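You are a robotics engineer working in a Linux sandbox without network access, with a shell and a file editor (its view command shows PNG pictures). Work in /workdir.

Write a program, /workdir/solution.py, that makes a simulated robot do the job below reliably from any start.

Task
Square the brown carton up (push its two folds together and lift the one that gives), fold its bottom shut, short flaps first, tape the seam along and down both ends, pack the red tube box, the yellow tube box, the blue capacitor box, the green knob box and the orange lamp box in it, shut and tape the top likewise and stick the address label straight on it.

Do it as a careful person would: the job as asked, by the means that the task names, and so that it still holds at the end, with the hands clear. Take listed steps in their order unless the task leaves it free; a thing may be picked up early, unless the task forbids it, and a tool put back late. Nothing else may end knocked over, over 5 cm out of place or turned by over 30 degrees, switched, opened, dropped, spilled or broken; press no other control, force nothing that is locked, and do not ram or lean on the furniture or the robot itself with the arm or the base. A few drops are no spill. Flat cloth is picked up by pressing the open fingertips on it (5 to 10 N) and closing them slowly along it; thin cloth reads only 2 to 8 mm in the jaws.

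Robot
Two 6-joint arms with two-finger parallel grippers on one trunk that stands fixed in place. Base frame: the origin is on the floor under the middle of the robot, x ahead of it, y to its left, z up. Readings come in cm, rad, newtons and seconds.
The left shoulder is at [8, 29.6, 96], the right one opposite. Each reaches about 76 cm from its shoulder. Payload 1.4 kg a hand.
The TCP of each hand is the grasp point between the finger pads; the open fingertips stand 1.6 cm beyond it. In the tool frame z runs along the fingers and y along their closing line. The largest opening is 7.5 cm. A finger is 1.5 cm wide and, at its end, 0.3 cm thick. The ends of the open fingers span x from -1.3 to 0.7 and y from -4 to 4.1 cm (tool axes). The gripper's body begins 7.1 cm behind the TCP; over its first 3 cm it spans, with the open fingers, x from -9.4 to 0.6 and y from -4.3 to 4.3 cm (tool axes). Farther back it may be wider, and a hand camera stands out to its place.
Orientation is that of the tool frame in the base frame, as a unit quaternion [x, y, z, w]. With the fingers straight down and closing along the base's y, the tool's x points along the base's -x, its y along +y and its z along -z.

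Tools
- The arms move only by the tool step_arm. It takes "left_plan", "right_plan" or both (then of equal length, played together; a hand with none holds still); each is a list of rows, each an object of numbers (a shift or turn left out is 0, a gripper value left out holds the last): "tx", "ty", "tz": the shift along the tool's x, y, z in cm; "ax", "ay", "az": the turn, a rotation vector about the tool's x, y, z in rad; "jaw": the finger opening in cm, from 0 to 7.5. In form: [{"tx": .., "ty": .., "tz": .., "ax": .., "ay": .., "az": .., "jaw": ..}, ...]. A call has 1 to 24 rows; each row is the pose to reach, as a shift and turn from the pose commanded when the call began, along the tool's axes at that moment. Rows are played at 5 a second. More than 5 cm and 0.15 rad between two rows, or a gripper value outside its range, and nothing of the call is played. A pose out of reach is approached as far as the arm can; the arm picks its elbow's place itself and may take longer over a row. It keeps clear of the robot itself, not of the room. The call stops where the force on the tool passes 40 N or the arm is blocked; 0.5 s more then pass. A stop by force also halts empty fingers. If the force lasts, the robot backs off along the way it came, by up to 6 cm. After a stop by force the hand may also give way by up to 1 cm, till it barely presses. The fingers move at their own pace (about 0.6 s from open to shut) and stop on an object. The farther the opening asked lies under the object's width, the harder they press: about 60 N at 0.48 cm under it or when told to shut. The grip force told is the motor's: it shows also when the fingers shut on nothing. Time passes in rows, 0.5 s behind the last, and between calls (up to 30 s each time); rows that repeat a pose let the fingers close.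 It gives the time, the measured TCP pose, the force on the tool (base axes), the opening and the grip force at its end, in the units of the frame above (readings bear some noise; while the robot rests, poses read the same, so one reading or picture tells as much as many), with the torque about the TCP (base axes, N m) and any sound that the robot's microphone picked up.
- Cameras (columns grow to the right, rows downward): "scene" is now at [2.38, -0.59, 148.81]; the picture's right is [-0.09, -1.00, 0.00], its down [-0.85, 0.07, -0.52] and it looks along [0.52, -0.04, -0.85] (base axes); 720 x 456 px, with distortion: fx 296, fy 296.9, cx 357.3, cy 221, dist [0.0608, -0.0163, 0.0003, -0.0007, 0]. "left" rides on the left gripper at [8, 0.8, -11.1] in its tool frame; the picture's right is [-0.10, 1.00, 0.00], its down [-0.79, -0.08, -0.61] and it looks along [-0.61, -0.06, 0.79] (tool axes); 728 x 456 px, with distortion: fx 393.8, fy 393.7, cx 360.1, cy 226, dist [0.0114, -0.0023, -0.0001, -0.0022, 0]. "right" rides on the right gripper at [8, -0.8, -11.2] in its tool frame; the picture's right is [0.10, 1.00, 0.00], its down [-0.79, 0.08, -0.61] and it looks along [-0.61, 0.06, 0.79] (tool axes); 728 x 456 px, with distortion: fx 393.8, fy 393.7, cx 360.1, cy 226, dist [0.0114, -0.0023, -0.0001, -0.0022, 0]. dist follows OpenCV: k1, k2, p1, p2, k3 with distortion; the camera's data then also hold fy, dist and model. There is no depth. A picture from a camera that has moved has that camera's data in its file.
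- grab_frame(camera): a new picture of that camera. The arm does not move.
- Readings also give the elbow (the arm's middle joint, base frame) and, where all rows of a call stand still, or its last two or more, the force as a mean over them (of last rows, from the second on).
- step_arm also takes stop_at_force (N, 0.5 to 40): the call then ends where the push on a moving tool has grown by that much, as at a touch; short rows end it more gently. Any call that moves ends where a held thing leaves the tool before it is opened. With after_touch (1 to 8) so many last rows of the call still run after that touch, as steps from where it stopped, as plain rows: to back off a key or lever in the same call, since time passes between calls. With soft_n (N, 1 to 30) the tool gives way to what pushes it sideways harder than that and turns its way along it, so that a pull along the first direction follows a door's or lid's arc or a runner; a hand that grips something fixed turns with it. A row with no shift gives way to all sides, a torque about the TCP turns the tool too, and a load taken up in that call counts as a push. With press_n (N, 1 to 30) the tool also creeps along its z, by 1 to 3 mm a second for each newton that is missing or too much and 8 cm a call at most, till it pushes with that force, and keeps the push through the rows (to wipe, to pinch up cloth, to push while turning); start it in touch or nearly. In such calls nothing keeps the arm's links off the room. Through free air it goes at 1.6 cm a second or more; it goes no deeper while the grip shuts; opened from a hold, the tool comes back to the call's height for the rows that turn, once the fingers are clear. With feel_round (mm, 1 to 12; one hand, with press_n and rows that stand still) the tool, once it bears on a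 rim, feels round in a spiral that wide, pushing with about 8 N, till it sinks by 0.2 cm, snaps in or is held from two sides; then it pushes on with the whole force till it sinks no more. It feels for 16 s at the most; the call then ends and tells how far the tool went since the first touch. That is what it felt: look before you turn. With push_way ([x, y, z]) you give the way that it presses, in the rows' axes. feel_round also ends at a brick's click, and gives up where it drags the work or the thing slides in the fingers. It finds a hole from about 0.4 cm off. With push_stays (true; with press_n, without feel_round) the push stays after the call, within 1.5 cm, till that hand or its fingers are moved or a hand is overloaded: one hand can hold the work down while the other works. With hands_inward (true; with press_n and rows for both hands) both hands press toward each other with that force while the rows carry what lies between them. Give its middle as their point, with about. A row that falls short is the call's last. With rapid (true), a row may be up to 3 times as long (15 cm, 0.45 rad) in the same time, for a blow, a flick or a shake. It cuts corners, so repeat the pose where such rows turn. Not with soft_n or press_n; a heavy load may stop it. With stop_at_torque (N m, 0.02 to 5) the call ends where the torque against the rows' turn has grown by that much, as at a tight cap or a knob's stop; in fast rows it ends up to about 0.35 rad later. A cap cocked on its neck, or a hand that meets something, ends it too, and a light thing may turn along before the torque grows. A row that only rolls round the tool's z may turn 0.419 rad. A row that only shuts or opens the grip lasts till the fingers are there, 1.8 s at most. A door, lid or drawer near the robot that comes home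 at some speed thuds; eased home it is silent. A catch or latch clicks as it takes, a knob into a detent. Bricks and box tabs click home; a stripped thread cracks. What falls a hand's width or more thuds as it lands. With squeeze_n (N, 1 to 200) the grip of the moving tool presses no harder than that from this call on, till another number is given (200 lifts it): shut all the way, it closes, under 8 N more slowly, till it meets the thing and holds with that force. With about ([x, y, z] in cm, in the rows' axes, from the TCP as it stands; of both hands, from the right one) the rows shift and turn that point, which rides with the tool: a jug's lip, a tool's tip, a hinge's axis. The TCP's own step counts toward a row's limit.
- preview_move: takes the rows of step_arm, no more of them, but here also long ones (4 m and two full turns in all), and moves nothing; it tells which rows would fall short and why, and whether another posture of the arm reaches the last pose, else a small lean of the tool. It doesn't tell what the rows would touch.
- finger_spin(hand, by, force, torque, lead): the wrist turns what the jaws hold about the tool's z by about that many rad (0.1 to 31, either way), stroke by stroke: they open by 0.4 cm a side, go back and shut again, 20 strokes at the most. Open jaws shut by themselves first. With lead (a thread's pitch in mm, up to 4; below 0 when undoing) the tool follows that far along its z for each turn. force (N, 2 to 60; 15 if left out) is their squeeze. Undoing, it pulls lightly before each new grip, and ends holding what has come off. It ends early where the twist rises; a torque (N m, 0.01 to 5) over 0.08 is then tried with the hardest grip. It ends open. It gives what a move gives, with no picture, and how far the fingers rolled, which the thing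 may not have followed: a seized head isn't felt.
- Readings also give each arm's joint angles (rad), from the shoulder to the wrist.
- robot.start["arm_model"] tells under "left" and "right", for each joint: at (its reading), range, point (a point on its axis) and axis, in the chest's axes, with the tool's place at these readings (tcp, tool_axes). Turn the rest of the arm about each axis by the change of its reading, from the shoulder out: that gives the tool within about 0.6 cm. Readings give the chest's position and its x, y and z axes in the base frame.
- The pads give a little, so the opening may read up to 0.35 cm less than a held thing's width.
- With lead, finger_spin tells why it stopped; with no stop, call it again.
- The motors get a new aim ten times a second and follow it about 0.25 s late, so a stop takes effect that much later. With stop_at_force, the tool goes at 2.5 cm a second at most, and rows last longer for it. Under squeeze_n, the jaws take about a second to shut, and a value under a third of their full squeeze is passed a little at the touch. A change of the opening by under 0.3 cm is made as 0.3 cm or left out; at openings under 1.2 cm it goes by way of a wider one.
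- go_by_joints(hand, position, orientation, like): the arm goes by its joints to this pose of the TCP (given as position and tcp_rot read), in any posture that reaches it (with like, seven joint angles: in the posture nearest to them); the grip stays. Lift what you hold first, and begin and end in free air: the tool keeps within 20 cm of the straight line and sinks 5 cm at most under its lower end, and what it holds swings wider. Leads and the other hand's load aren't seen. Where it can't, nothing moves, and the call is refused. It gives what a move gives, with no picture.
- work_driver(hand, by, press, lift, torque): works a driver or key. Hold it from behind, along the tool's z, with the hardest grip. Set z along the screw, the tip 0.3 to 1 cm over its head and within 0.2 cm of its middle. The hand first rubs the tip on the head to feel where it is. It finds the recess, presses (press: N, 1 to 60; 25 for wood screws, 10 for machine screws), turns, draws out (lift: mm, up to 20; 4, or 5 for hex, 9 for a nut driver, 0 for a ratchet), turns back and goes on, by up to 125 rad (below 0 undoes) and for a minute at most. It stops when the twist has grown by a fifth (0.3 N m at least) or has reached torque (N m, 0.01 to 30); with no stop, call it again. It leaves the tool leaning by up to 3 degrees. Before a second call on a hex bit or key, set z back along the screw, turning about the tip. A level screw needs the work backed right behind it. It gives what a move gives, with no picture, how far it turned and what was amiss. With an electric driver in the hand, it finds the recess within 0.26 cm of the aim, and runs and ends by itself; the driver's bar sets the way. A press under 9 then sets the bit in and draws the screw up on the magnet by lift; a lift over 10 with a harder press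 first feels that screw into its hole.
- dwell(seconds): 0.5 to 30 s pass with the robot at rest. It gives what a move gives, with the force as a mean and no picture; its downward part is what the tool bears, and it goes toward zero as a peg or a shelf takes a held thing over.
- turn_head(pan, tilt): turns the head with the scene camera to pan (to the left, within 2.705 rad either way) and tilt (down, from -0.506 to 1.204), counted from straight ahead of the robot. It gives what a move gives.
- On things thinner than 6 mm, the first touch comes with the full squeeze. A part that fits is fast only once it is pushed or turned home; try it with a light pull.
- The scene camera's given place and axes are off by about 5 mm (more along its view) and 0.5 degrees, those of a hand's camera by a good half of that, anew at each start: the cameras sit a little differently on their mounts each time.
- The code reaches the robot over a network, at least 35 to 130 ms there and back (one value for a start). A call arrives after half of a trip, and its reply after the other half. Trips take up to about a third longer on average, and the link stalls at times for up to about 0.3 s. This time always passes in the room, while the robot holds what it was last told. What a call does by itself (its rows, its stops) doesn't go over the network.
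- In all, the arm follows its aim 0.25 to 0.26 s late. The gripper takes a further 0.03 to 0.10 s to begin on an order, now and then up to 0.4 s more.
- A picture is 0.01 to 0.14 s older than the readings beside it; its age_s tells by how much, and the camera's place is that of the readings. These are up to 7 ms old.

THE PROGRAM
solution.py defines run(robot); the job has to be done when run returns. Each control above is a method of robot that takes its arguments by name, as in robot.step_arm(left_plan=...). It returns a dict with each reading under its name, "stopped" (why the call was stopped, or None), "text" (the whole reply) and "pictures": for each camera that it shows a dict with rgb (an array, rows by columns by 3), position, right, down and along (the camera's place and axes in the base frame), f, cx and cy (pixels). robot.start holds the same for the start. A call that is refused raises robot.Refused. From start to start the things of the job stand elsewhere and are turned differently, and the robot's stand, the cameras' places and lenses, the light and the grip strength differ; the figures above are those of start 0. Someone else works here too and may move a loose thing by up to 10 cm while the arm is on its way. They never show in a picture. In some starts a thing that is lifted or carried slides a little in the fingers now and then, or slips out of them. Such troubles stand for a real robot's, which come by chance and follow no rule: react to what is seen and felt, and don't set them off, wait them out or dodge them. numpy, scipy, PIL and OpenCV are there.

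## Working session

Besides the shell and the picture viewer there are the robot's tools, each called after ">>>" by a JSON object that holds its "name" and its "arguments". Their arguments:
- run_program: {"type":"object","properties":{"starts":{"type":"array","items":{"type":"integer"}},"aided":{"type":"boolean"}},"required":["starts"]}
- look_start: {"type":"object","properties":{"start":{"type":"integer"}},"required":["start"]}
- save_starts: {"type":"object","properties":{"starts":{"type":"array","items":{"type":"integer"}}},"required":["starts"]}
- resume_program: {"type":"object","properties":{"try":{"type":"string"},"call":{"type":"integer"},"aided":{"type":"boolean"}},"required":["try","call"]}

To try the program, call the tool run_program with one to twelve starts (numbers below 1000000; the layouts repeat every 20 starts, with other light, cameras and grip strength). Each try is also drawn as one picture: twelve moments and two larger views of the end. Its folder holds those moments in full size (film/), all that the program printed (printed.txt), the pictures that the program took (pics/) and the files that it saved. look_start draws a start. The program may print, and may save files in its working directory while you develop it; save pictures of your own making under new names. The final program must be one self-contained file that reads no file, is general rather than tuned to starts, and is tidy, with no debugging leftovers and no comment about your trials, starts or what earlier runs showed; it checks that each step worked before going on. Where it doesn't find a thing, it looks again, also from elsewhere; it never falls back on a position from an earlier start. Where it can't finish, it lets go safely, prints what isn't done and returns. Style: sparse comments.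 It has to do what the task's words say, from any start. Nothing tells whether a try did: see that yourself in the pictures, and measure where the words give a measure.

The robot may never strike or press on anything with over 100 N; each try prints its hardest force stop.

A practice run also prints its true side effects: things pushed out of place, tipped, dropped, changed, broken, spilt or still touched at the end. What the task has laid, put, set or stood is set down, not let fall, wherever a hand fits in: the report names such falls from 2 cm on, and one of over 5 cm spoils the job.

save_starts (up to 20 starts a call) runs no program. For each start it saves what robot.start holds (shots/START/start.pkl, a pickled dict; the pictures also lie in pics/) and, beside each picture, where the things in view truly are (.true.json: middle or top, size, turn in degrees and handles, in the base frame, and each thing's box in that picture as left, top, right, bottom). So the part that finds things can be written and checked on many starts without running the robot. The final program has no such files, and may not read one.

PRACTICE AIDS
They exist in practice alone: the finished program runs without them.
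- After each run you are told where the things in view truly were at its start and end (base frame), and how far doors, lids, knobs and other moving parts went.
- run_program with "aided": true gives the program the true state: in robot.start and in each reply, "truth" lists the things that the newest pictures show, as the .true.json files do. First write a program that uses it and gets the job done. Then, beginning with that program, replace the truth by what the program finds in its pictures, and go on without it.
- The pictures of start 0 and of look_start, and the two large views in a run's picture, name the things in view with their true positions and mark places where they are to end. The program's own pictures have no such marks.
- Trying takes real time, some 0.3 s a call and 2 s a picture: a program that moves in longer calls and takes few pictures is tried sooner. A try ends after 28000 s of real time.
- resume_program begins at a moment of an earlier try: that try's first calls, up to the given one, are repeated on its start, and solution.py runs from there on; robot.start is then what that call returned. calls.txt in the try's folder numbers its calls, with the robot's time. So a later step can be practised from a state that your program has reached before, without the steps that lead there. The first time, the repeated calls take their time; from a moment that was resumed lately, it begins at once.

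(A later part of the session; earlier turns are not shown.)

>>> {"name": "run_program", "arguments": {"starts": [3,11,0,8,15,18], "aided": true}}

```text
start 3: the program ran to its end; ended at 2272 s after 886 calls; force stops 1, the hardest at 40 N; side effects: none; picture: runs/074_start3/film.png
truly, at the start (base frame, cm): brown carton middle [41.1, 4.6, 74.2], turned -90.0 degrees; red tube box middle [44.5, 25.8, 76.0], turned 160.0 degrees; brown carton inside top [36.6, 4.6, 82.8], turned -90.0 degrees; yellow tube box middle [54.7, 22.9, 76.0], turned 2.0 degrees; blue capacitor box middle [40.0, 39.2, 75.5], turned -111.0 degrees; green knob box middle [54.8, 40.3, 75.6], turned 112.0 degrees; orange lamp box middle [41.2, -28.0, 75.5], turned 177.0 degrees; address label middle [65.6, 25.6, 81.5], turned -108.0 degrees; brown carton left bottom flap middle [32.1, 8.1, 74.9], turned to 0.0 degrees (shut 90.0, open 0.0); brown carton left wall middle [41.1, 8.1, 74.9], turned to 2.0 degrees (shut 90.0, open 0.0); brown carton front bottom flap middle [31.7, 4.6, 74.2], turned to 0.0 degrees (shut 90.0, open 0.0); brown carton right bottom flap middle [31.9, -15.9, 74.5], turned to -0.0 degrees (shut 90.0, open 0.0); red tape gun middle [53.4, -38.3, 76.9], turned 10.0 degrees; brown carton right wall middle [40.9, -16.0, 74.5], turned to 2.0 degrees (shut 90.0, open 0.0); brown carton back bottom flap middle [31.6, -12.4, 75.2], turned to 0.0 degrees (shut 90.0, open 0.0); brown carton left top flap middle [50.1, 8.0, 74.9], turned to 0.0 degrees (shut 90.0, open 0.0)
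truly, at the end (base frame, cm): brown carton middle [49.9, 4.5, 79.2], turned -70.0 degrees; address label middle [37.6, -0.2, 84.5], turned -160.0 degrees; brown carton left top flap middle [39.3, 8.7, 83.9], turned to 89.9 degrees (shut 90.0, open 0.0); brown carton left wall middle [37.7, 12.7, 79.2], turned to 87.9 degrees (shut 90.0, open 0.0); brown carton right top flap middle [44.3, -6.2, 83.9], turned to 89.9 degrees (shut 90.0, open 0.0); brown carton front top flap middle [45.8, 3.0, 84.3], turned to 90.0 degrees (shut 90.0, open 0.0); brown carton back top flap middle [37.8, -0.5, 84.3], turned to 90.2 degrees (shut 90.0, open 0.0)
truly, parts that move: brown carton left bottom flap turns from 90 (shut) to 0 (open) degrees: 0 at the start, 0 to 119.2 on the way, 89.7 at the end; brown carton left wall turns from 90 (shut) to 0 (open) degrees: 2 at the start, 2 to 135 on the way, 87.9 at the end; brown carton front bottom flap turns from 90 (shut) to 0 (open) degrees: 0 at the start, -0.1 to 90.3 on the way, 90 at the end; brown carton right bottom flap turns from 90 (shut) to 0 (open) degrees: -0 at the start, -0 to 118.5 on the way, 89.7 at the end; brown carton right wall turns from 90 (shut) to 0 (open) degrees: 2 at the start, 2 to 135 on the way, 87.9 at the end; brown carton back bottom flap turns from 90 (shut) to 0 (open) degrees: 0 at the start, 0 to 90.3 on the way, 90 at the end; brown carton left top flap turns from 90 (shut) to 0 (open) degrees: 0 at the start, 0 to 102.7 on the way, 89.9 at the end; brown carton back wall turns from 90 (shut) to 0 (open) degrees: 178 at the start, 45 to 178 on the way, 92.1 at the end
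Trying again: the tape has a gap
Trying again: stopped in row 1 (right hand): the force on the tool passed its limit at 40 N (the readings are from after the stop); the commanded pose is now the measured one
Done.

start 11: the program ran to its end; ended at 1325 s after 508 calls; force stops 0; side effects: none; picture: runs/074_start11/film.png
truly, at the start (base frame, cm): brown carton middle [44.1, 3.9, 74.2], turned -89.0 degrees; red tube box middle [44.9, 25.3, 76.0], turned -99.0 degrees; brown carton inside top [39.6, 3.8, 82.8], turned -89.0 degrees; yellow tube box middle [37.7, 38.9, 76.0], turned -160.0 degrees; blue capacitor box middle [48.9, 35.4, 75.5], turned -172.0 degrees; green knob box middle [60.5, 25.9, 75.6], turned -89.0 degrees; orange lamp box middle [44.5, -36.5, 75.5], turned 166.0 degrees; address label middle [69.2, 28.0, 81.5], turned -92.0 degrees; brown carton front bottom flap middle [34.7, 3.6, 74.2], turned to 0.0 degrees (shut 90.0, open 0.0); brown carton back bottom flap middle [35.1, -13.3, 75.2], turned to 0.0 degrees (shut 90.0, open 0.0); brown carton left bottom flap middle [35.0, 7.2, 74.9], turned to 0.0 degrees (shut 90.0, open 0.0); brown carton left wall middle [44.0, 7.4, 74.9], turned to 2.0 degrees (shut 90.0, open 0.0); brown carton back wall middle [44.5, -13.1, 75.2], turned to 178.0 degrees (shut 90.0, open 0.0); brown carton left top flap middle [53.0, 7.6, 74.9], turned to 0.0 degrees (shut 90.0, open 0.0); brown carton front top flap middle [53.5, 4.1, 74.2], turned to 0.0 degrees (shut 90.0, open 0.0); brown carton back top flap middle [53.9, -12.9, 75.2], turned to 0.0 degrees (shut 90.0, open 0.0)
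truly, at the end (base frame, cm): brown carton middle [48.9, 0.1, 87.6], turned 95.0 degrees; red tube box middle [53.6, 47.4, 76.0], turned -89.0 degrees; brown carton inside top [40.3, -0.7, 92.1], turned 95.0 degrees; yellow tube box middle [34.9, 45.5, 76.0], turned -179.0 degrees; blue capacitor box middle [43.4, 47.6, 75.5], turned -180.0 degrees; green knob box middle [60.5, 25.9, 75.6], turned -89.0 degrees; orange lamp box middle [34.0, -46.8, 75.5], turned 91.0 degrees; address label middle [69.2, 28.0, 81.5], turned -92.0 degrees; brown carton left bottom flap middle [41.2, -8.2, 92.3], turned to 90.0 degrees (shut 90.0, open 0.0); brown carton left wall middle [41.4, -12.5, 87.6], turned to 87.8 degrees (shut 90.0, open 0.0); brown carton right bottom flap middle [39.4, 7.4, 92.3], turned to 90.0 degrees (shut 90.0, open 0.0); brown carton back bottom flap middle [35.9, -0.5, 92.7], turned to 90.2 degrees (shut 90.0, open 0.0); brown carton right wall middle [39.1, 11.7, 87.6], turned to 87.8 degrees (shut 90.0, open 0.0); brown carton front bottom flap middle [44.6, -0.3, 92.7], turned to 90.1 degrees (shut 90.0, open 0.0); brown carton back wall middle [31.6, -0.9, 87.6], turned to 92.2 degrees (shut 90.0, open 0.0); brown carton left top flap middle [41.4, -12.5, 78.7], turned to 0.0 degrees (shut 90.0, open 0.0)
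truly, parts that move: brown carton front bottom flap turns from 90 (shut) to 0 (open) degrees: 0 at the start, 0 to 90.3 on the way, 90.1 at the end; brown carton back bottom flap turns from 90 (shut) to 0 (open) degrees: 0 at the start, 0 to 90.3 on the way, 90.2 at the end; brown carton left bottom flap turns from 90 (shut) to 0 (open) degrees: 0 at the start, 0 to 119.4 on the way, 90 at the end; brown carton left wall turns from 90 (shut) to 0 (open) degrees: 2 at the start, 2 to 90 on the way, 87.8 at the end; brown carton back wall turns from 90 (shut) to 0 (open) degrees: 178 at the start, 45 to 178 on the way, 92.2 at the end; brown carton left top flap turns from 90 (shut) to 0 (open) degrees: 0 at the start, 0 to 0 on the way, 0 at the end; brown carton front top flap turns from 90 (shut) to 0 (open) degrees: 0 at the start, 0 to 5.5 on the way, 0.9 at the end; brown carton back top flap turns from 90 (shut) to 0 (open) degrees: 0 at the start, -1 to 2.4 on the way, 1.5 at the end
Trying again: the tape does not take on the seam
Trying again: the tape has a gap
Trying again: the tape does not take on the end
Stopped: the tape has a gap

start 0: the program ran to its end; ended at 2205 s after 863 calls; force stops 0; side effects: none; picture: runs/074_start0/film.png
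truly, at the start (base frame, cm): brown carton middle [46.7, -2.5, 74.2], turned -66.0 degrees; red tube box middle [38.9, 17.9, 76.0], turned -174.0 degrees; brown carton inside top [42.7, -4.2, 82.8], turned -66.0 degrees; yellow tube box middle [38.3, 37.1, 76.0], turned 0.0 degrees; blue capacitor box middle [66.4, 3.7, 75.5], turned -73.0 degrees; green knob box middle [52.2, 28.8, 75.6], turned -81.0 degrees; orange lamp box middle [32.9, -35.0, 75.5], turned -4.0 degrees; address label middle [66.3, 22.7, 81.5], turned -113.0 degrees; brown carton left wall middle [45.3, 0.8, 74.9], turned to 2.0 degrees (shut 90.0, open 0.0); brown carton left bottom flap middle [37.1, -2.9, 74.9], turned to 0.0 degrees (shut 90.0, open 0.0); brown carton left top flap middle [53.6, 4.4, 74.9], turned to 0.0 degrees (shut 90.0, open 0.0); red tape gun middle [53.4, -43.3, 76.9], turned 10.0 degrees; brown carton right bottom flap middle [46.7, -24.8, 74.5], turned to -0.0 degrees (shut 90.0, open 0.0); brown carton back bottom flap middle [45.0, -21.8, 75.2], turned to 0.0 degrees (shut 90.0, open 0.0); brown carton front bottom flap middle [38.1, -6.2, 74.2], turned to 0.0 degrees (shut 90.0, open 0.0); brown carton front top flap middle [55.3, 1.3, 74.2], turned to 0.0 degrees (shut 90.0, open 0.0)
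truly, at the end (base frame, cm): brown carton middle [48.6, 2.4, 79.2], turned -72.0 degrees; address label middle [66.3, 22.7, 81.5], turned -113.0 degrees; label feeder middle [70.8, 20.9, 77.7], turned -113.0 degrees; roll of packing paper middle [74.0, 38.8, 89.0], turned -90.0 degrees; brown carton left wall middle [36.7, 11.1, 79.2], turned to 87.8 degrees (shut 90.0, open 0.0); brown carton left top flap middle [38.1, 7.0, 83.9], turned to 90.0 degrees (shut 90.0, open 0.0); brown carton front top flap middle [44.4, 1.1, 84.3], turned to 90.2 degrees (shut 90.0, open 0.0); brown carton back top flap middle [36.3, -2.2, 84.3], turned to 90.3 degrees (shut 90.0, open 0.0); brown carton right top flap middle [42.6, -8.1, 83.9], turned to 90.0 degrees (shut 90.0, open 0.0); brown carton back wall middle [32.2, -3.5, 79.2], turned to 92.2 degrees (shut 90.0, open 0.0)
truly, parts that move: brown carton left wall turns from 90 (shut) to 0 (open) degrees: 2 at the start, 2 to 135 on the way, 87.8 at the end; brown carton left bottom flap turns from 90 (shut) to 0 (open) degrees: 0 at the start, 0 to 119 on the way, 89.7 at the end; brown carton left top flap turns from 90 (shut) to 0 (open) degrees: 0 at the start, 0 to 102.8 on the way, 90 at the end; brown carton right bottom flap turns from 90 (shut) to 0 (open) degrees: -0 at the start, -0 to 118.7 on the way, 89.7 at the end; brown carton back bottom flap turns from 90 (shut) to 0 (open) degrees: 0 at the start, 0 to 90.3 on the way, 90 at the end; brown carton front bottom flap turns from 90 (shut) to 0 (open) degrees: 0 at the start, 0 to 90.3 on the way, 90.1 at the end; brown carton front top flap turns from 90 (shut) to 0 (open) degrees: 0 at the start, -4.9 to 90.3 on the way, 90.2 at the end; brown carton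 back wall turns from 90 (shut) to 0 (open) degrees: 178 at the start, 45 to 178 on the way, 92.2 at the end
Trying again: the fingers missed the green box
Trying again: the flat carton does not slide
Stopped: the label is not where it seemed to be

start 8: the program ran to its end; ended at 864 s after 350 calls; force stops 0; side effects: order carton back bottom is still touched; picture: runs/074_start8/film.png
truly, at the start (base frame, cm): brown carton middle [27.7, -4.7, 74.2], turned -96.0 degrees; red tube box middle [19.4, 22.0, 76.0], turned -164.0 degrees; brown carton inside top [23.3, -4.2, 82.8], turned -96.0 degrees; yellow tube box middle [40.4, 16.0, 76.0], turned -150.0 degrees; blue capacitor box middle [47.4, -2.1, 75.5], turned 1.0 degrees; green knob box middle [40.2, 27.1, 75.6], turned -119.0 degrees; orange lamp box middle [22.1, -46.2, 75.5], turned -176.0 degrees; address label middle [52.5, 18.1, 81.5], turned -98.0 degrees; brown carton back wall middle [25.9, -21.6, 75.2], turned to 178.0 degrees (shut 90.0, open 0.0); brown carton back top flap middle [35.3, -22.6, 75.2], turned to 0.0 degrees (shut 90.0, open 0.0); brown carton front top flap middle [37.0, -5.7, 74.2], turned to 0.0 degrees (shut 90.0, open 0.0); brown carton left wall middle [28.1, -1.2, 74.9], turned to 2.0 degrees (shut 90.0, open 0.0); brown carton left top flap middle [37.0, -2.1, 74.9], turned to 0.0 degrees (shut 90.0, open 0.0); brown carton left bottom flap middle [19.1, -0.3, 74.9], turned to 0.0 degrees (shut 90.0, open 0.0); brown carton back bottom flap middle [16.6, -20.6, 75.2], turned to 0.0 degrees (shut 90.0, open 0.0); brown carton front bottom flap middle [18.4, -3.7, 74.2], turned to 0.0 degrees (shut 90.0, open 0.0)
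truly, at the end (base frame, cm): brown carton middle [28.2, -8.2, 87.6], turned -65.0 degrees; red tube box middle [37.2, 20.0, 76.0], turned -8.0 degrees; brown carton inside top [36.1, -4.6, 92.1], turned -65.0 degrees; blue capacitor box middle [28.5, 23.6, 75.5], turned 1.0 degrees; green knob box middle [25.6, 37.0, 75.6], turned 5.0 degrees; address label middle [52.5, 18.1, 81.5], turned -98.0 degrees; brown carton right bottom flap middle [39.7, -12.0, 92.3], turned to 89.7 degrees (shut 90.0, open 0.0); brown carton back bottom flap middle [40.3, -3.3, 92.8], turned to 89.2 degrees (shut 90.0, open 0.0); brown carton right wall middle [41.4, -15.9, 87.6], turned to 87.7 degrees (shut 90.0, open 0.0); brown carton back wall middle [44.3, -1.5, 87.6], turned to 92.3 degrees (shut 90.0, open 0.0); brown carton front bottom flap middle [28.1, -8.3, 97.0], turned to -1.2 degrees (shut 90.0, open 0.0); brown carton left bottom flap middle [32.8, 2.2, 92.3], turned to 89.7 degrees (shut 90.0, open 0.0); brown carton back top flap middle [44.2, -1.5, 78.3], turned to 0.1 degrees (shut 90.0, open 0.0); brown carton left wall middle [31.1, 6.2, 87.6], turned to 87.7 degrees (shut 90.0, open 0.0); brown carton front top flap middle [28.4, -8.1, 78.3], turned to 2.2 degrees (shut 90.0, open 0.0); brown carton left top flap middle [31.1, 6.2, 78.7], turned to 0.0 degrees (shut 90.0, open 0.0)
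truly, parts that move: brown carton back wall turns from 90 (shut) to 0 (open) degrees: 178 at the start, 45 to 178 on the way, 92.3 at the end; brown carton back top flap turns from 90 (shut) to 0 (open) degrees: 0 at the start, -1.2 to 1.7 on the way, 0.1 at the end; brown carton front top flap turns from 90 (shut) to 0 (open) degrees: 0 at the start, -1.2 to 2.2 on the way, 2.2 at the end; brown carton left wall turns from 90 (shut) to 0 (open) degrees: 2 at the start, 2 to 135 on the way, 87.7 at the end; brown carton left top flap turns from 90 (shut) to 0 (open) degrees: 0 at the start, 0 to 0 on the way, 0 at the end; brown carton left bottom flap turns from 90 (shut) to 0 (open) degrees: 0 at the start, 0 to 123.1 on the way, 89.7 at the end; brown carton back bottom flap turns from 90 (shut) to 0 (open) degrees: 0 at the start, -1.5 to 90.6 on the way, 89.2 at the end; brown carton front bottom flap turns from 90 (shut) to 0 (open) degrees: 0 at the start, -1.5 to 0 on the way, -1.2 at the end
Trying again: stopped in row 3 (left hand): the arm was blocked; the commanded pose is now the measured one
Trying again: stopped in row 3 (left hand): the arm was blocked; the commanded pose is now the measured one
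Stopped: stopped in row 3 (left hand): the arm was blocked; the commanded pose is now the measured one

start 15: the program ran to its end; ended at 1023 s after 406 calls; force stops 0; side effects: order carton front bottom is still touched; order gun is still touched; order carton back bottom is still touched; picture: runs/074_start15/film.png
truly, at the start (base frame, cm): brown carton middle [31.9, -5.7, 74.2], turned -96.0 degrees; red tube box middle [28.7, 11.5, 76.0], turned 86.0 degrees; brown carton inside top [27.4, -5.2, 82.8], turned -96.0 degrees; yellow tube box middle [24.4, 23.5, 76.0], turned -107.0 degrees; blue capacitor box middle [51.3, -7.0, 75.5], turned 157.0 degrees; green knob box middle [41.8, 19.9, 75.6], turned -126.0 degrees; orange lamp box middle [26.5, -46.9, 75.5], turned -166.0 degrees; address label middle [53.4, 13.5, 81.5], turned -76.0 degrees; brown carton left wall middle [32.2, -2.2, 74.9], turned to 2.0 degrees (shut 90.0, open 0.0); brown carton back wall middle [30.1, -22.6, 75.2], turned to 178.0 degrees (shut 90.0, open 0.0); brown carton front top flap middle [41.2, -6.7, 74.2], turned to 0.0 degrees (shut 90.0, open 0.0); brown carton front bottom flap middle [22.5, -4.7, 74.2], turned to 0.0 degrees (shut 90.0, open 0.0); brown carton left top flap middle [41.2, -3.2, 74.9], turned to 0.0 degrees (shut 90.0, open 0.0); brown carton left bottom flap middle [23.3, -1.2, 74.9], turned to 0.0 degrees (shut 90.0, open 0.0); brown carton back top flap middle [39.4, -23.6, 75.2], turned to 0.0 degrees (shut 90.0, open 0.0); brown carton back bottom flap middle [20.7, -21.6, 75.2], turned to 0.0 degrees (shut 90.0, open 0.0)
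truly, at the end (base frame, cm): brown carton middle [26.8, -8.8, 87.6], turned -73.0 degrees; red tube box middle [37.7, 37.6, 76.0], turned 90.0 degrees; brown carton inside top [35.1, -6.3, 92.1], turned -73.0 degrees; yellow tube box middle [25.6, 25.7, 76.0], turned 0.0 degrees; green knob box middle [25.4, 37.7, 75.6], turned -1.0 degrees; address label middle [53.4, 13.5, 81.5], turned -76.0 degrees; brown carton left bottom flap middle [32.9, 1.6, 92.3], turned to 90.0 degrees (shut 90.0, open 0.0); red tape gun middle [35.4, -6.6, 109.1], turned -50.0 degrees; brown carton front bottom flap middle [31.0, -7.6, 92.7], turned to 90.3 degrees (shut 90.0, open 0.0); brown carton left wall middle [31.4, 5.7, 87.6], turned to 92.0 degrees (shut 90.0, open 0.0); brown carton back bottom flap middle [39.1, -4.4, 92.7], turned to 90.3 degrees (shut 90.0, open 0.0); brown carton back wall middle [43.2, -3.1, 87.6], turned to 88.0 degrees (shut 90.0, open 0.0); brown carton left top flap middle [31.4, 5.7, 78.7], turned to 0.0 degrees (shut 90.0, open 0.0); brown carton front top flap middle [26.9, -8.8, 78.3], turned to 0.8 degrees (shut 90.0, open 0.0); brown carton back top flap middle [43.2, -3.1, 78.3], turned to 0.3 degrees (shut 90.0, open 0.0); label feeder middle [58.2, 14.7, 77.7], turned -76.0 degrees
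truly, parts that move: brown carton left wall turns from 90 (shut) to 0 (open) degrees: 2 at the start, 2 to 135 on the way, 92 at the end; brown carton back wall turns from 90 (shut) to 0 (open) degrees: 178 at the start, 45 to 178 on the way, 88 at the end; brown carton front top flap turns from 90 (shut) to 0 (open) degrees: 0 at the start, -6.8 to 1.8 on the way, 0.8 at the end; brown carton front bottom flap turns from 90 (shut) to 0 (open) degrees: 0 at the start, -1.5 to 90.3 on the way, 90.3 at the end; brown carton left top flap turns from 90 (shut) to 0 (open) degrees: 0 at the start, 0 to 0 on the way, 0 at the end; brown carton left bottom flap turns from 90 (shut) to 0 (open) degrees: 0 at the start, 0 to 118.1 on the way, 90 at the end; brown carton back top flap turns from 90 (shut) to 0 (open) degrees: 0 at the start, -0.1 to 8.1 on the way, 0.3 at the end; brown carton back bottom flap turns from 90 (shut) to 0 (open) degrees: 0 at the start, 0 to 90.3 on the way, 90.3 at the end
Trying again: the tape does not take on the end
Trying again: the tape has a gap
Stopped: the tape does not take on the seam

start 18: the program ran to its end; ended at 1298 s after 507 calls; force stops 0; side effects: order carton back bottom is still touched; order gun is still touched; order carton front bottom is still touched; picture: runs/074_start18/film.png
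truly, at the start (base frame, cm): brown carton middle [49.3, 1.7, 74.2], turned -90.0 degrees; red tube box middle [34.5, 21.2, 76.0], turned 175.0 degrees; brown carton inside top [44.8, 1.7, 82.8], turned -90.0 degrees; yellow tube box middle [45.1, 29.9, 76.0], turned 66.0 degrees; blue capacitor box middle [69.2, 3.3, 75.5], turned -178.0 degrees; green knob box middle [44.0, 21.6, 75.6], turned 80.0 degrees; orange lamp box middle [38.5, -36.7, 75.5], turned -170.0 degrees; address label middle [68.5, 20.8, 81.5], turned -90.0 degrees; brown carton back bottom flap middle [39.9, -15.3, 75.2], turned to 0.0 degrees (shut 90.0, open 0.0); brown carton front bottom flap middle [39.9, 1.7, 74.2], turned to 0.0 degrees (shut 90.0, open 0.0); brown carton left bottom flap middle [40.3, 5.2, 74.9], turned to 0.0 degrees (shut 90.0, open 0.0); brown carton back wall middle [49.3, -15.3, 75.2], turned to 178.0 degrees (shut 90.0, open 0.0); brown carton left wall middle [49.3, 5.2, 74.9], turned to 2.0 degrees (shut 90.0, open 0.0); brown carton back top flap middle [58.7, -15.3, 75.2], turned to 0.0 degrees (shut 90.0, open 0.0); brown carton left top flap middle [58.3, 5.2, 74.9], turned to 0.0 degrees (shut 90.0, open 0.0); brown carton front top flap middle [58.7, 1.7, 74.2], turned to 0.0 degrees (shut 90.0, open 0.0)
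truly, at the end (base frame, cm): brown carton middle [48.2, 0.5, 87.6], turned 95.0 degrees; red tube box middle [37.3, 41.9, 76.0], turned -91.0 degrees; brown carton inside top [39.5, -0.2, 92.1], turned 95.0 degrees; yellow tube box middle [58.4, 43.3, 76.0], turned 137.0 degrees; blue capacitor box middle [56.3, 23.9, 75.5], turned -88.0 degrees; green knob box middle [58.0, 32.6, 75.6], turned 90.0 degrees; address label middle [68.5, 20.8, 81.5], turned -90.0 degrees; brown carton right bottom flap middle [38.7, 8.0, 92.3], turned to 90.0 degrees (shut 90.0, open 0.0); red tape gun middle [40.9, -17.2, 106.2], turned -30.0 degrees; brown carton back bottom flap middle [35.1, 0.1, 92.7], turned to 90.3 degrees (shut 90.0, open 0.0); brown carton right wall middle [38.5, 12.3, 87.6], turned to 87.8 degrees (shut 90.0, open 0.0); brown carton back wall middle [30.8, -0.3, 87.6], turned to 92.2 degrees (shut 90.0, open 0.0); brown carton front bottom flap middle [43.8, 0.2, 92.7], turned to 90.0 degrees (shut 90.0, open 0.0); brown carton right top flap middle [38.5, 12.3, 78.7], turned to -0.0 degrees (shut 90.0, open 0.0); brown carton left bottom flap middle [40.3, -7.7, 92.3], turned to 90.0 degrees (shut 90.0, open 0.0); brown carton back top flap middle [31.0, -0.3, 78.3], turned to 2.1 degrees (shut 90.0, open 0.0)
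truly, parts that move: brown carton back bottom flap turns from 90 (shut) to 0 (open) degrees: 0 at the start, -1 to 90.3 on the way, 90.3 at the end; brown carton front bottom flap turns from 90 (shut) to 0 (open) degrees: 0 at the start, -0.8 to 90.3 on the way, 90 at the end; brown carton left bottom flap turns from 90 (shut) to 0 (open) degrees: 0 at the start, 0 to 117.5 on the way, 90 at the end; brown carton back wall turns from 90 (shut) to 0 (open) degrees: 178 at the start, 45 to 178 on the way, 92.2 at the end; brown carton left wall turns from 90 (shut) to 0 (open) degrees: 2 at the start, 2 to 135 on the way, 87.7 at the end; brown carton back top flap turns from 90 (shut) to 0 (open) degrees: 0 at the start, -0.4 to 9 on the way, 2.1 at the end; brown carton left top flap turns from 90 (shut) to 0 (open) degrees: 0 at the start, 0 to 0 on the way, 0 at the end; brown carton front top flap turns from 90 (shut) to 0 (open) degrees: 0 at the start, -4.9 to 4.6 on the way, 0.9 at the end
Trying again: the tape does not take on the end
Trying again: the tape does not take on the end
Trying again: the tape does not take on the end
Stopped: the tape does not take on the end
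```

```bash
cd /workdir; cat runs/074_start3/log.txt | cut -c1-170 | grep -v 'bbf=.*lw=.*rbf.*xx' | head -220
```

```text
#44 t=116 park_gun
#48   gun right [ 56.6 -37.1   9.4] 0.74 err [-0.4 -0.5  0.  -0.6] tilt 0
#63 t=159 square_up
#63 t=159 put_aside green
#69   green left [54.9 40.7 23.2] 0.98 err [0.1 0.4 0.  1.2] tilt 0
#83 t=200 put_aside blue
#87   blue left [ 40.1  39.2 -21.1] 0.98 err [ 0.1  0.   0.  -0.1] tilt 0
#102 t=232 put_aside orange
#109   orange right [ 41.  -28.  -92.7] 0.65 err [-0.2  0.   0.   0.3] tilt 0
#123 t=271 put_aside red
#129   red left [44.5 25.7 69.6] 0.98 err [-0.  -0.1  0.  -0.4] tilt 0
#146   carton flat 2 [40.9  4.5  0.2] moved [0. 0. 0.] 0.82  
#146 t=317 stroke 8
#161   carton flat 2 [37.5 -0.1  0.3] moved [-0.5 -0.1  0.3] 0.82  bw=178 rw=2
#162   carton flat 2 [37.5 -0.   0.3] moved [-0.   0.1  0. ] 0.81  bw=178 rw=2
#162 t=354 push_folds 1.0 18
#186   carton flat 79 [38.8 -3.7 -1.4] moved [ 1.2 -3.7 -1.7] 0.81 err [ 0.2 -0.1 -0.4] z 74.2 tilt 0 bbf=0 btf=0 bw=102 lbf=0 lw=78 rbf=-0 rtf=-0 rw=78
#186 t=427 turn_bottom_up
#186 t=427 tumble inverted 4 90
#201   carton inverted 4 [41.4  0.  -0.1] moved [ 0.4  0.  -0.1] 0.81 err [ 0.2 -0.1 -0.1] z 92.1 tilt 90 bbf=0 fbf=0 lbf=0 ltf=0 lw=89 rbf=-0 rtf=-0 rw=89
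#201   carton lying 4 [46.3 -0.2 -1.5] moved [ 7.6  3.5 -0.1] 0.61 err [13.8 -0.3 -1.5] z 87.6 tilt 90 bbf=0 fbf=0 lbf=0 ltf=0 lw=89 rbf=-0 rtf=-0 rw=89
#201   carton inverted 4 [41.4  0.  -0.1] moved [0. 0. 0.] 0.81 err [ 0.2 -0.1 -0.1] z 92.1 tilt 90 bbf=0 fbf=0 lbf=0 ltf=0 lw=89 rbf=-0 rtf=-0 rw=89
#201 t=484 seal
#201 t=484 bend_short_flaps
#216   carton inverted 2 [41.1  0.1  1.5] moved [-0.3  0.1  1.7] 0.78 err [ 0.2 -0.1  1.5] z 92.1 tilt 90 bbf=0 fbf=0 lbf=72 ltf=0 lw=89 rbf=71 rtf=-0 rw=89
#216   carton inverted 4 [41.1  0.1  1.2] moved [-0.3  0.1  1.4] 0.62 err [ 0.2 -0.1  1.2] z 92.1 tilt 90 bbf=0 fbf=0 lbf=72 ltf=0 lw=89 rbf=71 rtf=-0 rw=89
#216   carton inverted 2 [41.1  0.1  1.5] moved [0. 0. 0.] 0.78 err [ 0.2 -0.1  1.5] z 92.1 tilt 90 bbf=0 fbf=0 lbf=72 ltf=0 lw=89 rbf=71 rtf=-0 rw=89
#216 t=542 shut
#216 t=542 slide
#228   carton inverted 2 [41.  -2.1 21. ] moved [1.5 0.9 2. ] 0.67 err [ 0.2  0.1 -1. ] z 92.1 tilt 90 bbf=0 bw=92 fbf=0 lbf=72 lw=88 rbf=71 rtf=-0 rw=88
#261   carton inverted 0 [40.9 -2.2 21.6] moved [-0.1 -0.1  0.6] 0.69 err [ 0.3  0.  -0.4] z 92.1 tilt 90 bbf=90 bw=92 fbf=90 ftf=2 lbf=90 ltf=-0 lw=88 rbf=90
#261 t=666 strip
#267   gun right [ 56.2 -43.7  55.1] 0.51 err [-0.2 -0.8  0.  -0.9] tilt 0
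#277   grip [-7.8 -2.8 -0.4] turn [0.  1.9 0. ] 1.00 err [-0.5 -0.1 -0. ] [-12.5  -2.7   0.4] w 2.18
#281   roller [  0.2 -13.   -1.6] aim [-13.4  -1.5] f [  0.  -7. -11.]  rip, rip
#282   roller [ -0.  -10.    1.2] aim [-10.1   1.2] f [ 4. -0.  7.]  rip
#283   roller [0.4 1.2 1.2] aim [0.  1.2] f [-4. -3.  1.]  rip, snap
#288   roller [  0.9 -10.   11.9] aim [-10  12] f [ -5.   0. -13.] 
#292   grip [-7.7 -2.8 -0.4] turn [ 0.  -1.6  0. ] 1.00 err [-0.6 -0.1  0.1] [-12.7  -2.7   0.1] w 2.18
#303   carton inverted 0 [41.  -2.4 21.2] moved [ 0.1 -0.3 -0.4] 0.80 err [ 0.3 -0.3 -0.8] z 92.1 tilt 90 bbf=90 bw=92 fbf=90 lbf=90 ltf=-0 lw=88 rbf=90 rw=88
#303 PRINT Trying again: the tape has a gap
#303 t=768 recover
#303 t=768 strip
#314   gun right [ 56.4 -43.6  53.5] 0.52 err [-0.1 -0.8  0.  -0.5] tilt 0
#324   grip [-7.8 -2.8 -0.4] turn [0.  1.2 0. ] 1.00 err [-0.6 -0.  -0.2] [-12.6  -2.7   0.4] w 2.18
#328   roller [  0.3 -12.9  -1.1] aim [-13.4  -1.5] f [  0.  -8. -11.]  rip, rip
#329   roller [ -0.2 -10.    1.2] aim [-10.1   1.2] f [4. 1. 7.]  rip
#330   roller [0.3 0.7 1.2] aim [0.  1.2] f [-3. -5.  1.]  rip, rip, rip
#335   roller [  0.8 -10.1  12.1] aim [-10  12] f [ -6.   0. -12.]  rip, snap
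#338   grip [-7.7 -2.8 -0.4] turn [ 0.  -2.1  0. ] 1.00 err [-0.5 -0.1  0.1] [-12.5  -2.7  -0.1] w 2.18
#349   carton inverted 0 [41.1 -2.4 21.2] moved [0.1 0.  0. ] 0.81 err [ 0.4 -0.3 -0.8] z 92.1 tilt 90 bbf=90 fbf=90 lbf=90 ltf=-0 lw=88 rbf=90 rw=88
#352 pic right bbf=90 bw=92 fbf=90 ftf=2 lbf=90 rbf=90 rtf=0 rw=88
#354 t=900 turn_round 0
#354 t=900 spin 204.2
#364   carton inverted 0 [ 40.7  -0.8 -22.6] moved [ 0.1 -0.3  5.4] 0.88 err [-0.2 -0.5  0.4] z 92.1 tilt 90 bbf=90 bw=92 fbf=90 lbf=90 lw=88 rbf=90 rtf=0 rw=88
#364 t=931 spin 160.4
#375   carton inverted 0 [  41.1    0.1 -116.6] moved [0.6 0.1 1.4] 0.72 err [-0.5  0.2 -0.6] z 92.1 tilt 90 bbf=90 bw=92 fbf=90 lbf=90 lw=88 rbf=90 rw=88
#375 t=973 spin 66.4
#384   carton inverted 0 [  40.2    0.3 -176. ] moved [-0.3  0.3  7. ] 0.90 err [ 0.   0.5 -0. ] z 92.1 tilt 90 bbf=90 bw=92 fbf=90 lbf=90 ltf=-0 lw=88 rbf=90 rw=88
#384 t=1007 strip
#394   gun right [ 56.3 -43.9  55.3] 0.50 err [-0.  -0.8  0.  -0.7] tilt 0
#404   grip [-7.6 -2.8 -0.4] turn [0.  0.1 0. ] 1.00 err [-0.5  0.1  0.2] [-12.6  -2.8   0.1] w 2.18
#408   roller [  0.4 -13.   -1.2] aim [-13.4  -1.5] f [  2.  -7. -11.]  rip, rip
#409   roller [ -0.4 -10.4   1.3] aim [-10.1   1.2] f [3. 2. 6.]  rip
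#410   roller [0.1 1.2 1.3] aim [0.  1.2] f [-2. -8. -1.]  rip, rip, rip
#415   roller [  0.4 -10.   12.8] aim [-10  12] f [-1.  0. -9.]  rip, snap
#419   grip [-7.6 -2.8 -0.4] turn [ 0.  -3.4  0. ] 1.00 err [-0.6 -0.1  0.2] [-12.5  -2.8  -0.6] w 2.18
#429   carton inverted 0 [40.1  0.2  3.2] moved [-0.1 -0.1 -0.7] 0.90 err [ 0.1  0.4 -0.8] z 92.1 tilt 90 bbf=90 bw=92 fbf=90 lbf=90 ltf=-0 lw=88 rbf=90 rw=88
#432 pic right bbf=90 btf=1 bw=92 fbf=90 lbf=90 ltf=-0 lw=88 rbf=90
#434 t=1134 stand_upright
#434 t=1134 tumble lying 0 -90
#449   carton lying 0 [41.2 -0.4  2.3] moved [ 0.2 -0.4  2.3] 0.87 err [0.1 0.  0. ] z 91.5 tilt 180 fbf=90 ftf=-0 lbf=90 ltf=-0 lw=88 rbf=90 rtf=0 rw=88
#449   carton inverted 0 [44.8  0.1  2.8] moved [ 4.6 -0.1 -0.5] 0.77 err [8.2 0.7 0.8] z 82.9 tilt 180 fbf=90 ftf=-0 lbf=90 ltf=-0 lw=88 rbf=90 rtf=0 rw=88
#449 t=1190 tumble upright 4 -90
#462   carton upright 4 [40.4 -0.   0.8] moved [-0.6 -0.   0.8] 0.85 err [0.  0.1 0.8] z 79.2 tilt 90 btf=1 ftf=-0 ltf=-0 lw=88 rtf=0 rw=88
#462   carton lying 0 [36.9 -0.1  0.7] moved [-4.3  0.3 -1.7] 0.84 err [5.1 0.  0.7] z 79.2 tilt 90 btf=1 ftf=-0 ltf=-0 lw=88 rtf=0 rw=88
#462 t=1247 pack
#462 t=1247 pack_box red
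#467   red left [52.1 46.9 91. ] 0.99 err [-0.2  0.4  0.   0. ] tilt 0
#483 t=1289 pack_box yellow
#488   yellow left [ 54.8  22.7 -87.1] 0.98 err [ 0.1 -0.2  0.   0.9] tilt 0
#503 t=1326 pack_box blue
#508   blue left [43.  48.3 90.2] 0.96 err [-0.1  0.4  0.   0.2] tilt 0
#524 t=1366 pack_box green
#528   green left [33.8 48.1 90.3] 0.97 err [-0.2  0.4  0.   0.3] tilt 0
#544 t=1408 pack_box orange
#551   orange right [ 35.5 -46.8  -1.2] 0.96 err [ 0.2 -0.4  0.  -0.2] tilt 0
#570   carton upright 4 [40.9  0.   0.8] moved [0.5 0.  0. ] 0.86 err [0.2 0.1 0.8] z 79.2 tilt 90 btf=-1 ftf=-0 ltf=-0 lw=88 rtf=0 rw=88
#570 t=1465 seal
#570 t=1465 bend_short_flaps
#584   carton upright 2 [40.9  0.1 -0.1] moved [-0.   0.1 -0.9] 0.75 err [ 0.2  0.2 -0.1] z 79.2 tilt 90 btf=-1 ftf=-0 ltf=58 lw=88 rtf=68
#584   carton upright 4 [40.8 -0.1  0.5] moved [-0.1 -0.1 -0.3] 0.62 err [0.1 0.  0.5] z 79.2 tilt 90 btf=-1 ftf=-0 ltf=58 lw=88 rtf=68
#584   carton upright 2 [40.9  0.1 -0.1] moved [0. 0. 0.] 0.75 err [ 0.2  0.2 -0.1] z 79.2 tilt 90 btf=-1 ftf=-0 ltf=58 lw=88 rtf=68
#584 t=1520 shut
#584 t=1520 slide
#597   carton upright 2 [38.1 -3.3 16.6] moved [-1.4 -0.3 -2.4] 0.79 err [-0.1  0.4 -0.4] z 74.8 tilt 90 btf=-1 ftf=-0 ltf=58 lw=88 rtf=68 rw=88
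#629   carton upright 0 [38.1 -3.3 17. ] moved [-0.1 -0.   0.4] 0.67 err [-0.   0.4  0. ] z 79.2 tilt 90 bbf=90 btf=90 bw=92 ftf=90 ltf=90 lw=88 rtf=90 rw=88
#629 t=1641 strip
#635   gun right [ 56.3 -43.9  54.8] 0.51 err [ 0.  -0.8  0.  -1.2] tilt 0
#645   grip [-7.5 -2.8 -0.4] turn [ 0.  -2.1 -0. ] 1.00 err [-0.7 -0.   0.1] [-12.4  -2.8  -0.4] w 2.18
#649   roller [  0.3 -13.   -1.4] aim [-13.4  -1.5] f [  1.  -7. -10.]  rip, snap, rip, rip
#650   roller [  0.3 -10.3   1.1] aim [-10.1   1.2] f [-0. -0.  7.]  rip
#651   roller [0.4 0.4 1.2] aim [0.  1.2] f [-2. -5.  3.]  rip, rip, rip
#656   roller [  0.2 -10.5  11.9] aim [-10  12] f [ 0.  2. -9.]  rip, snap
#660   grip [-7.6 -2.8 -0.4] turn [ 0.  -2.2  0. ] 1.00 err [-0.7 -0.1  0.3] [-12.5  -2.8  -0.8] w 2.18
#671   carton upright 0 [38.  -3.3 18. ] moved [-0.1 -0.   0.9] 0.90 err [-0.1  0.3  1. ] z 79.2 tilt 90 btf=90 ftf=90 ltf=90 lw=88 rtf=90 rw=88
#674 pic right btf=90 bw=92 ftf=90 lbf=90 ltf=90 lw=88 rtf=90 rw=88
#676 t=1763 turn_round 19
#676 t=1763 spin 182.0
#686   carton upright 0 [ 39.5  -2.2 -25.2] moved [ 0.4 -0.4  2.8] 0.86 err [0.  0.  0.8] z 79.2 tilt 90 btf=90 ftf=90 ltf=90 lw=88 rtf=90
#686 t=1796 spin 138.8
#696   carton upright 0 [  41.1   -0.3 -117.1] moved [ 0.6 -0.3  0.9] 0.87 err [ 0.  -0.1 -0.1] z 79.2 tilt 90 btf=90 bw=92 ftf=90 ltf=90 rtf=90
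#696 t=1836 spin 46.9
#705   carton upright 0 [  40.3   -0.4 -160.9] moved [-0.2 -0.4  3.1] 0.92 err [-0.1 -0.2  1.1] z 79.2 tilt 90 btf=90 ltf=90 lw=88 rtf=90
#705 t=1866 strip
#716   gun right [ 56.3 -43.7  53.1] 0.52 err [-0.  -0.8  0.  -0.9] tilt 0
#726   grip [-7.3 -2.8 -0.4] turn [ 0.  -7.6 -0. ] 1.00 err [-0.9 -0.1  0.5] [-12.1  -2.8  -1.5] w 2.18
#730   roller [  0.5 -13.   -1. ] aim [-13.4  -1.5] f [  1.  -7. -11.]  rip, snap, rip, rip
#731   roller [ 0.4 -9.6  1.5] aim [-10.1   1.2] f [-0. -2.  9.]  rip
#732   roller [0.5 0.5 1.6] aim [0.  1.2] f [-2. -5.  4.]  rip, rip, rip
#737   roller [  0.7 -10.2  12.6] aim [-10  12] f [ 1.  1. -8.]  rip, snap
#741   grip [-7.4 -2.8 -0.4] turn [ 0.  -3.7 -0. ] 1.00 err [-1.   0.   0.5] [-12.   -2.8  -2.1] w 2.18
#747 STOP seal/strip/lay_gun:1561 stopped in row 1 (right hand): the force on the tool passed its limit at 40 N (the readings are from after the stop); the commanded pose
#747 PRINT Trying again: stopped in row 1 (right hand): the force on the tool passed its limit at 40 N (the readings are from after the stop); the commanded pose is now t
#747 t=1970 recover
#752 t=1985 strip
#763   gun right [ 56.7 -43.3  54.5] 0.50 err [-0.1 -0.8  0.  -0.5] tilt 0
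#773   grip [-7.7 -2.8 -0.4] turn [0. 0. 0.] 1.00 err [-0.6 -0.  -0. ] [-12.5  -2.8   0.2] w 2.18
#777   roller [  0.5 -13.   -1. ] aim [-13.4  -1.5] f [  1.  -8. -10.]  rip, rip
#778   roller [ -0.  -10.3   1. ] aim [-10.1   1.2] f [-0. -1.  8.]  rip
#779   roller [-0.1  0.8  1.1] aim [0.  1.2] f [-2. -5.  2.]  rip, rip, rip
#784   roller [  0.4 -10.5  12.8] aim [-10  12] f [ 0. -0. -8.]  rip, snap
#788   grip [-7.7 -2.8 -0.4] turn [-0.  -1.5  0. ] 1.00 err [-0.6 -0.2  0.1] [-12.6  -2.6  -0.2] w 2.18
#799   carton upright 0 [40.3 -0.5 19.4] moved [ 0.  -0.1  0.3] 0.90  btf=90 ltf=90 lw=88 rtf=90
#802 pic right btf=90 bw=92 ftf=90 ltf=90 lw=88 rbf=90 rtf=90 rw=88
#804 t=2120 return_gun
#810   gun right [ 56.3 -43.8  53.3] 0.60 err [-0.2 -0.5  0.  -0.7] tilt 0
#825 t=2160 search gun
#827 t=2165 stick_label
#828   carton upright 0 [40.3 -0.5 19.4] moved [0. 0. 0.] 0.91  btf=90 ltf=90 lw=88 rtf=90 rw=88
#832   label left [ 65.6  25.7 -18. ] 0.46 err [0.  0.1 0.  0. ] tilt 0
#886   carton upright 0 [41.8  1.3 20.4] moved [1.5 1.8 1.1] 0.91 err [-0.  -0.3  0.4] z 79.2 tilt 90 btf=90 ftf=90 ltf=90 lw=88 rtf=90 rw=88
#886 PRINT Done.
END #886 t=2272 real 2842
```

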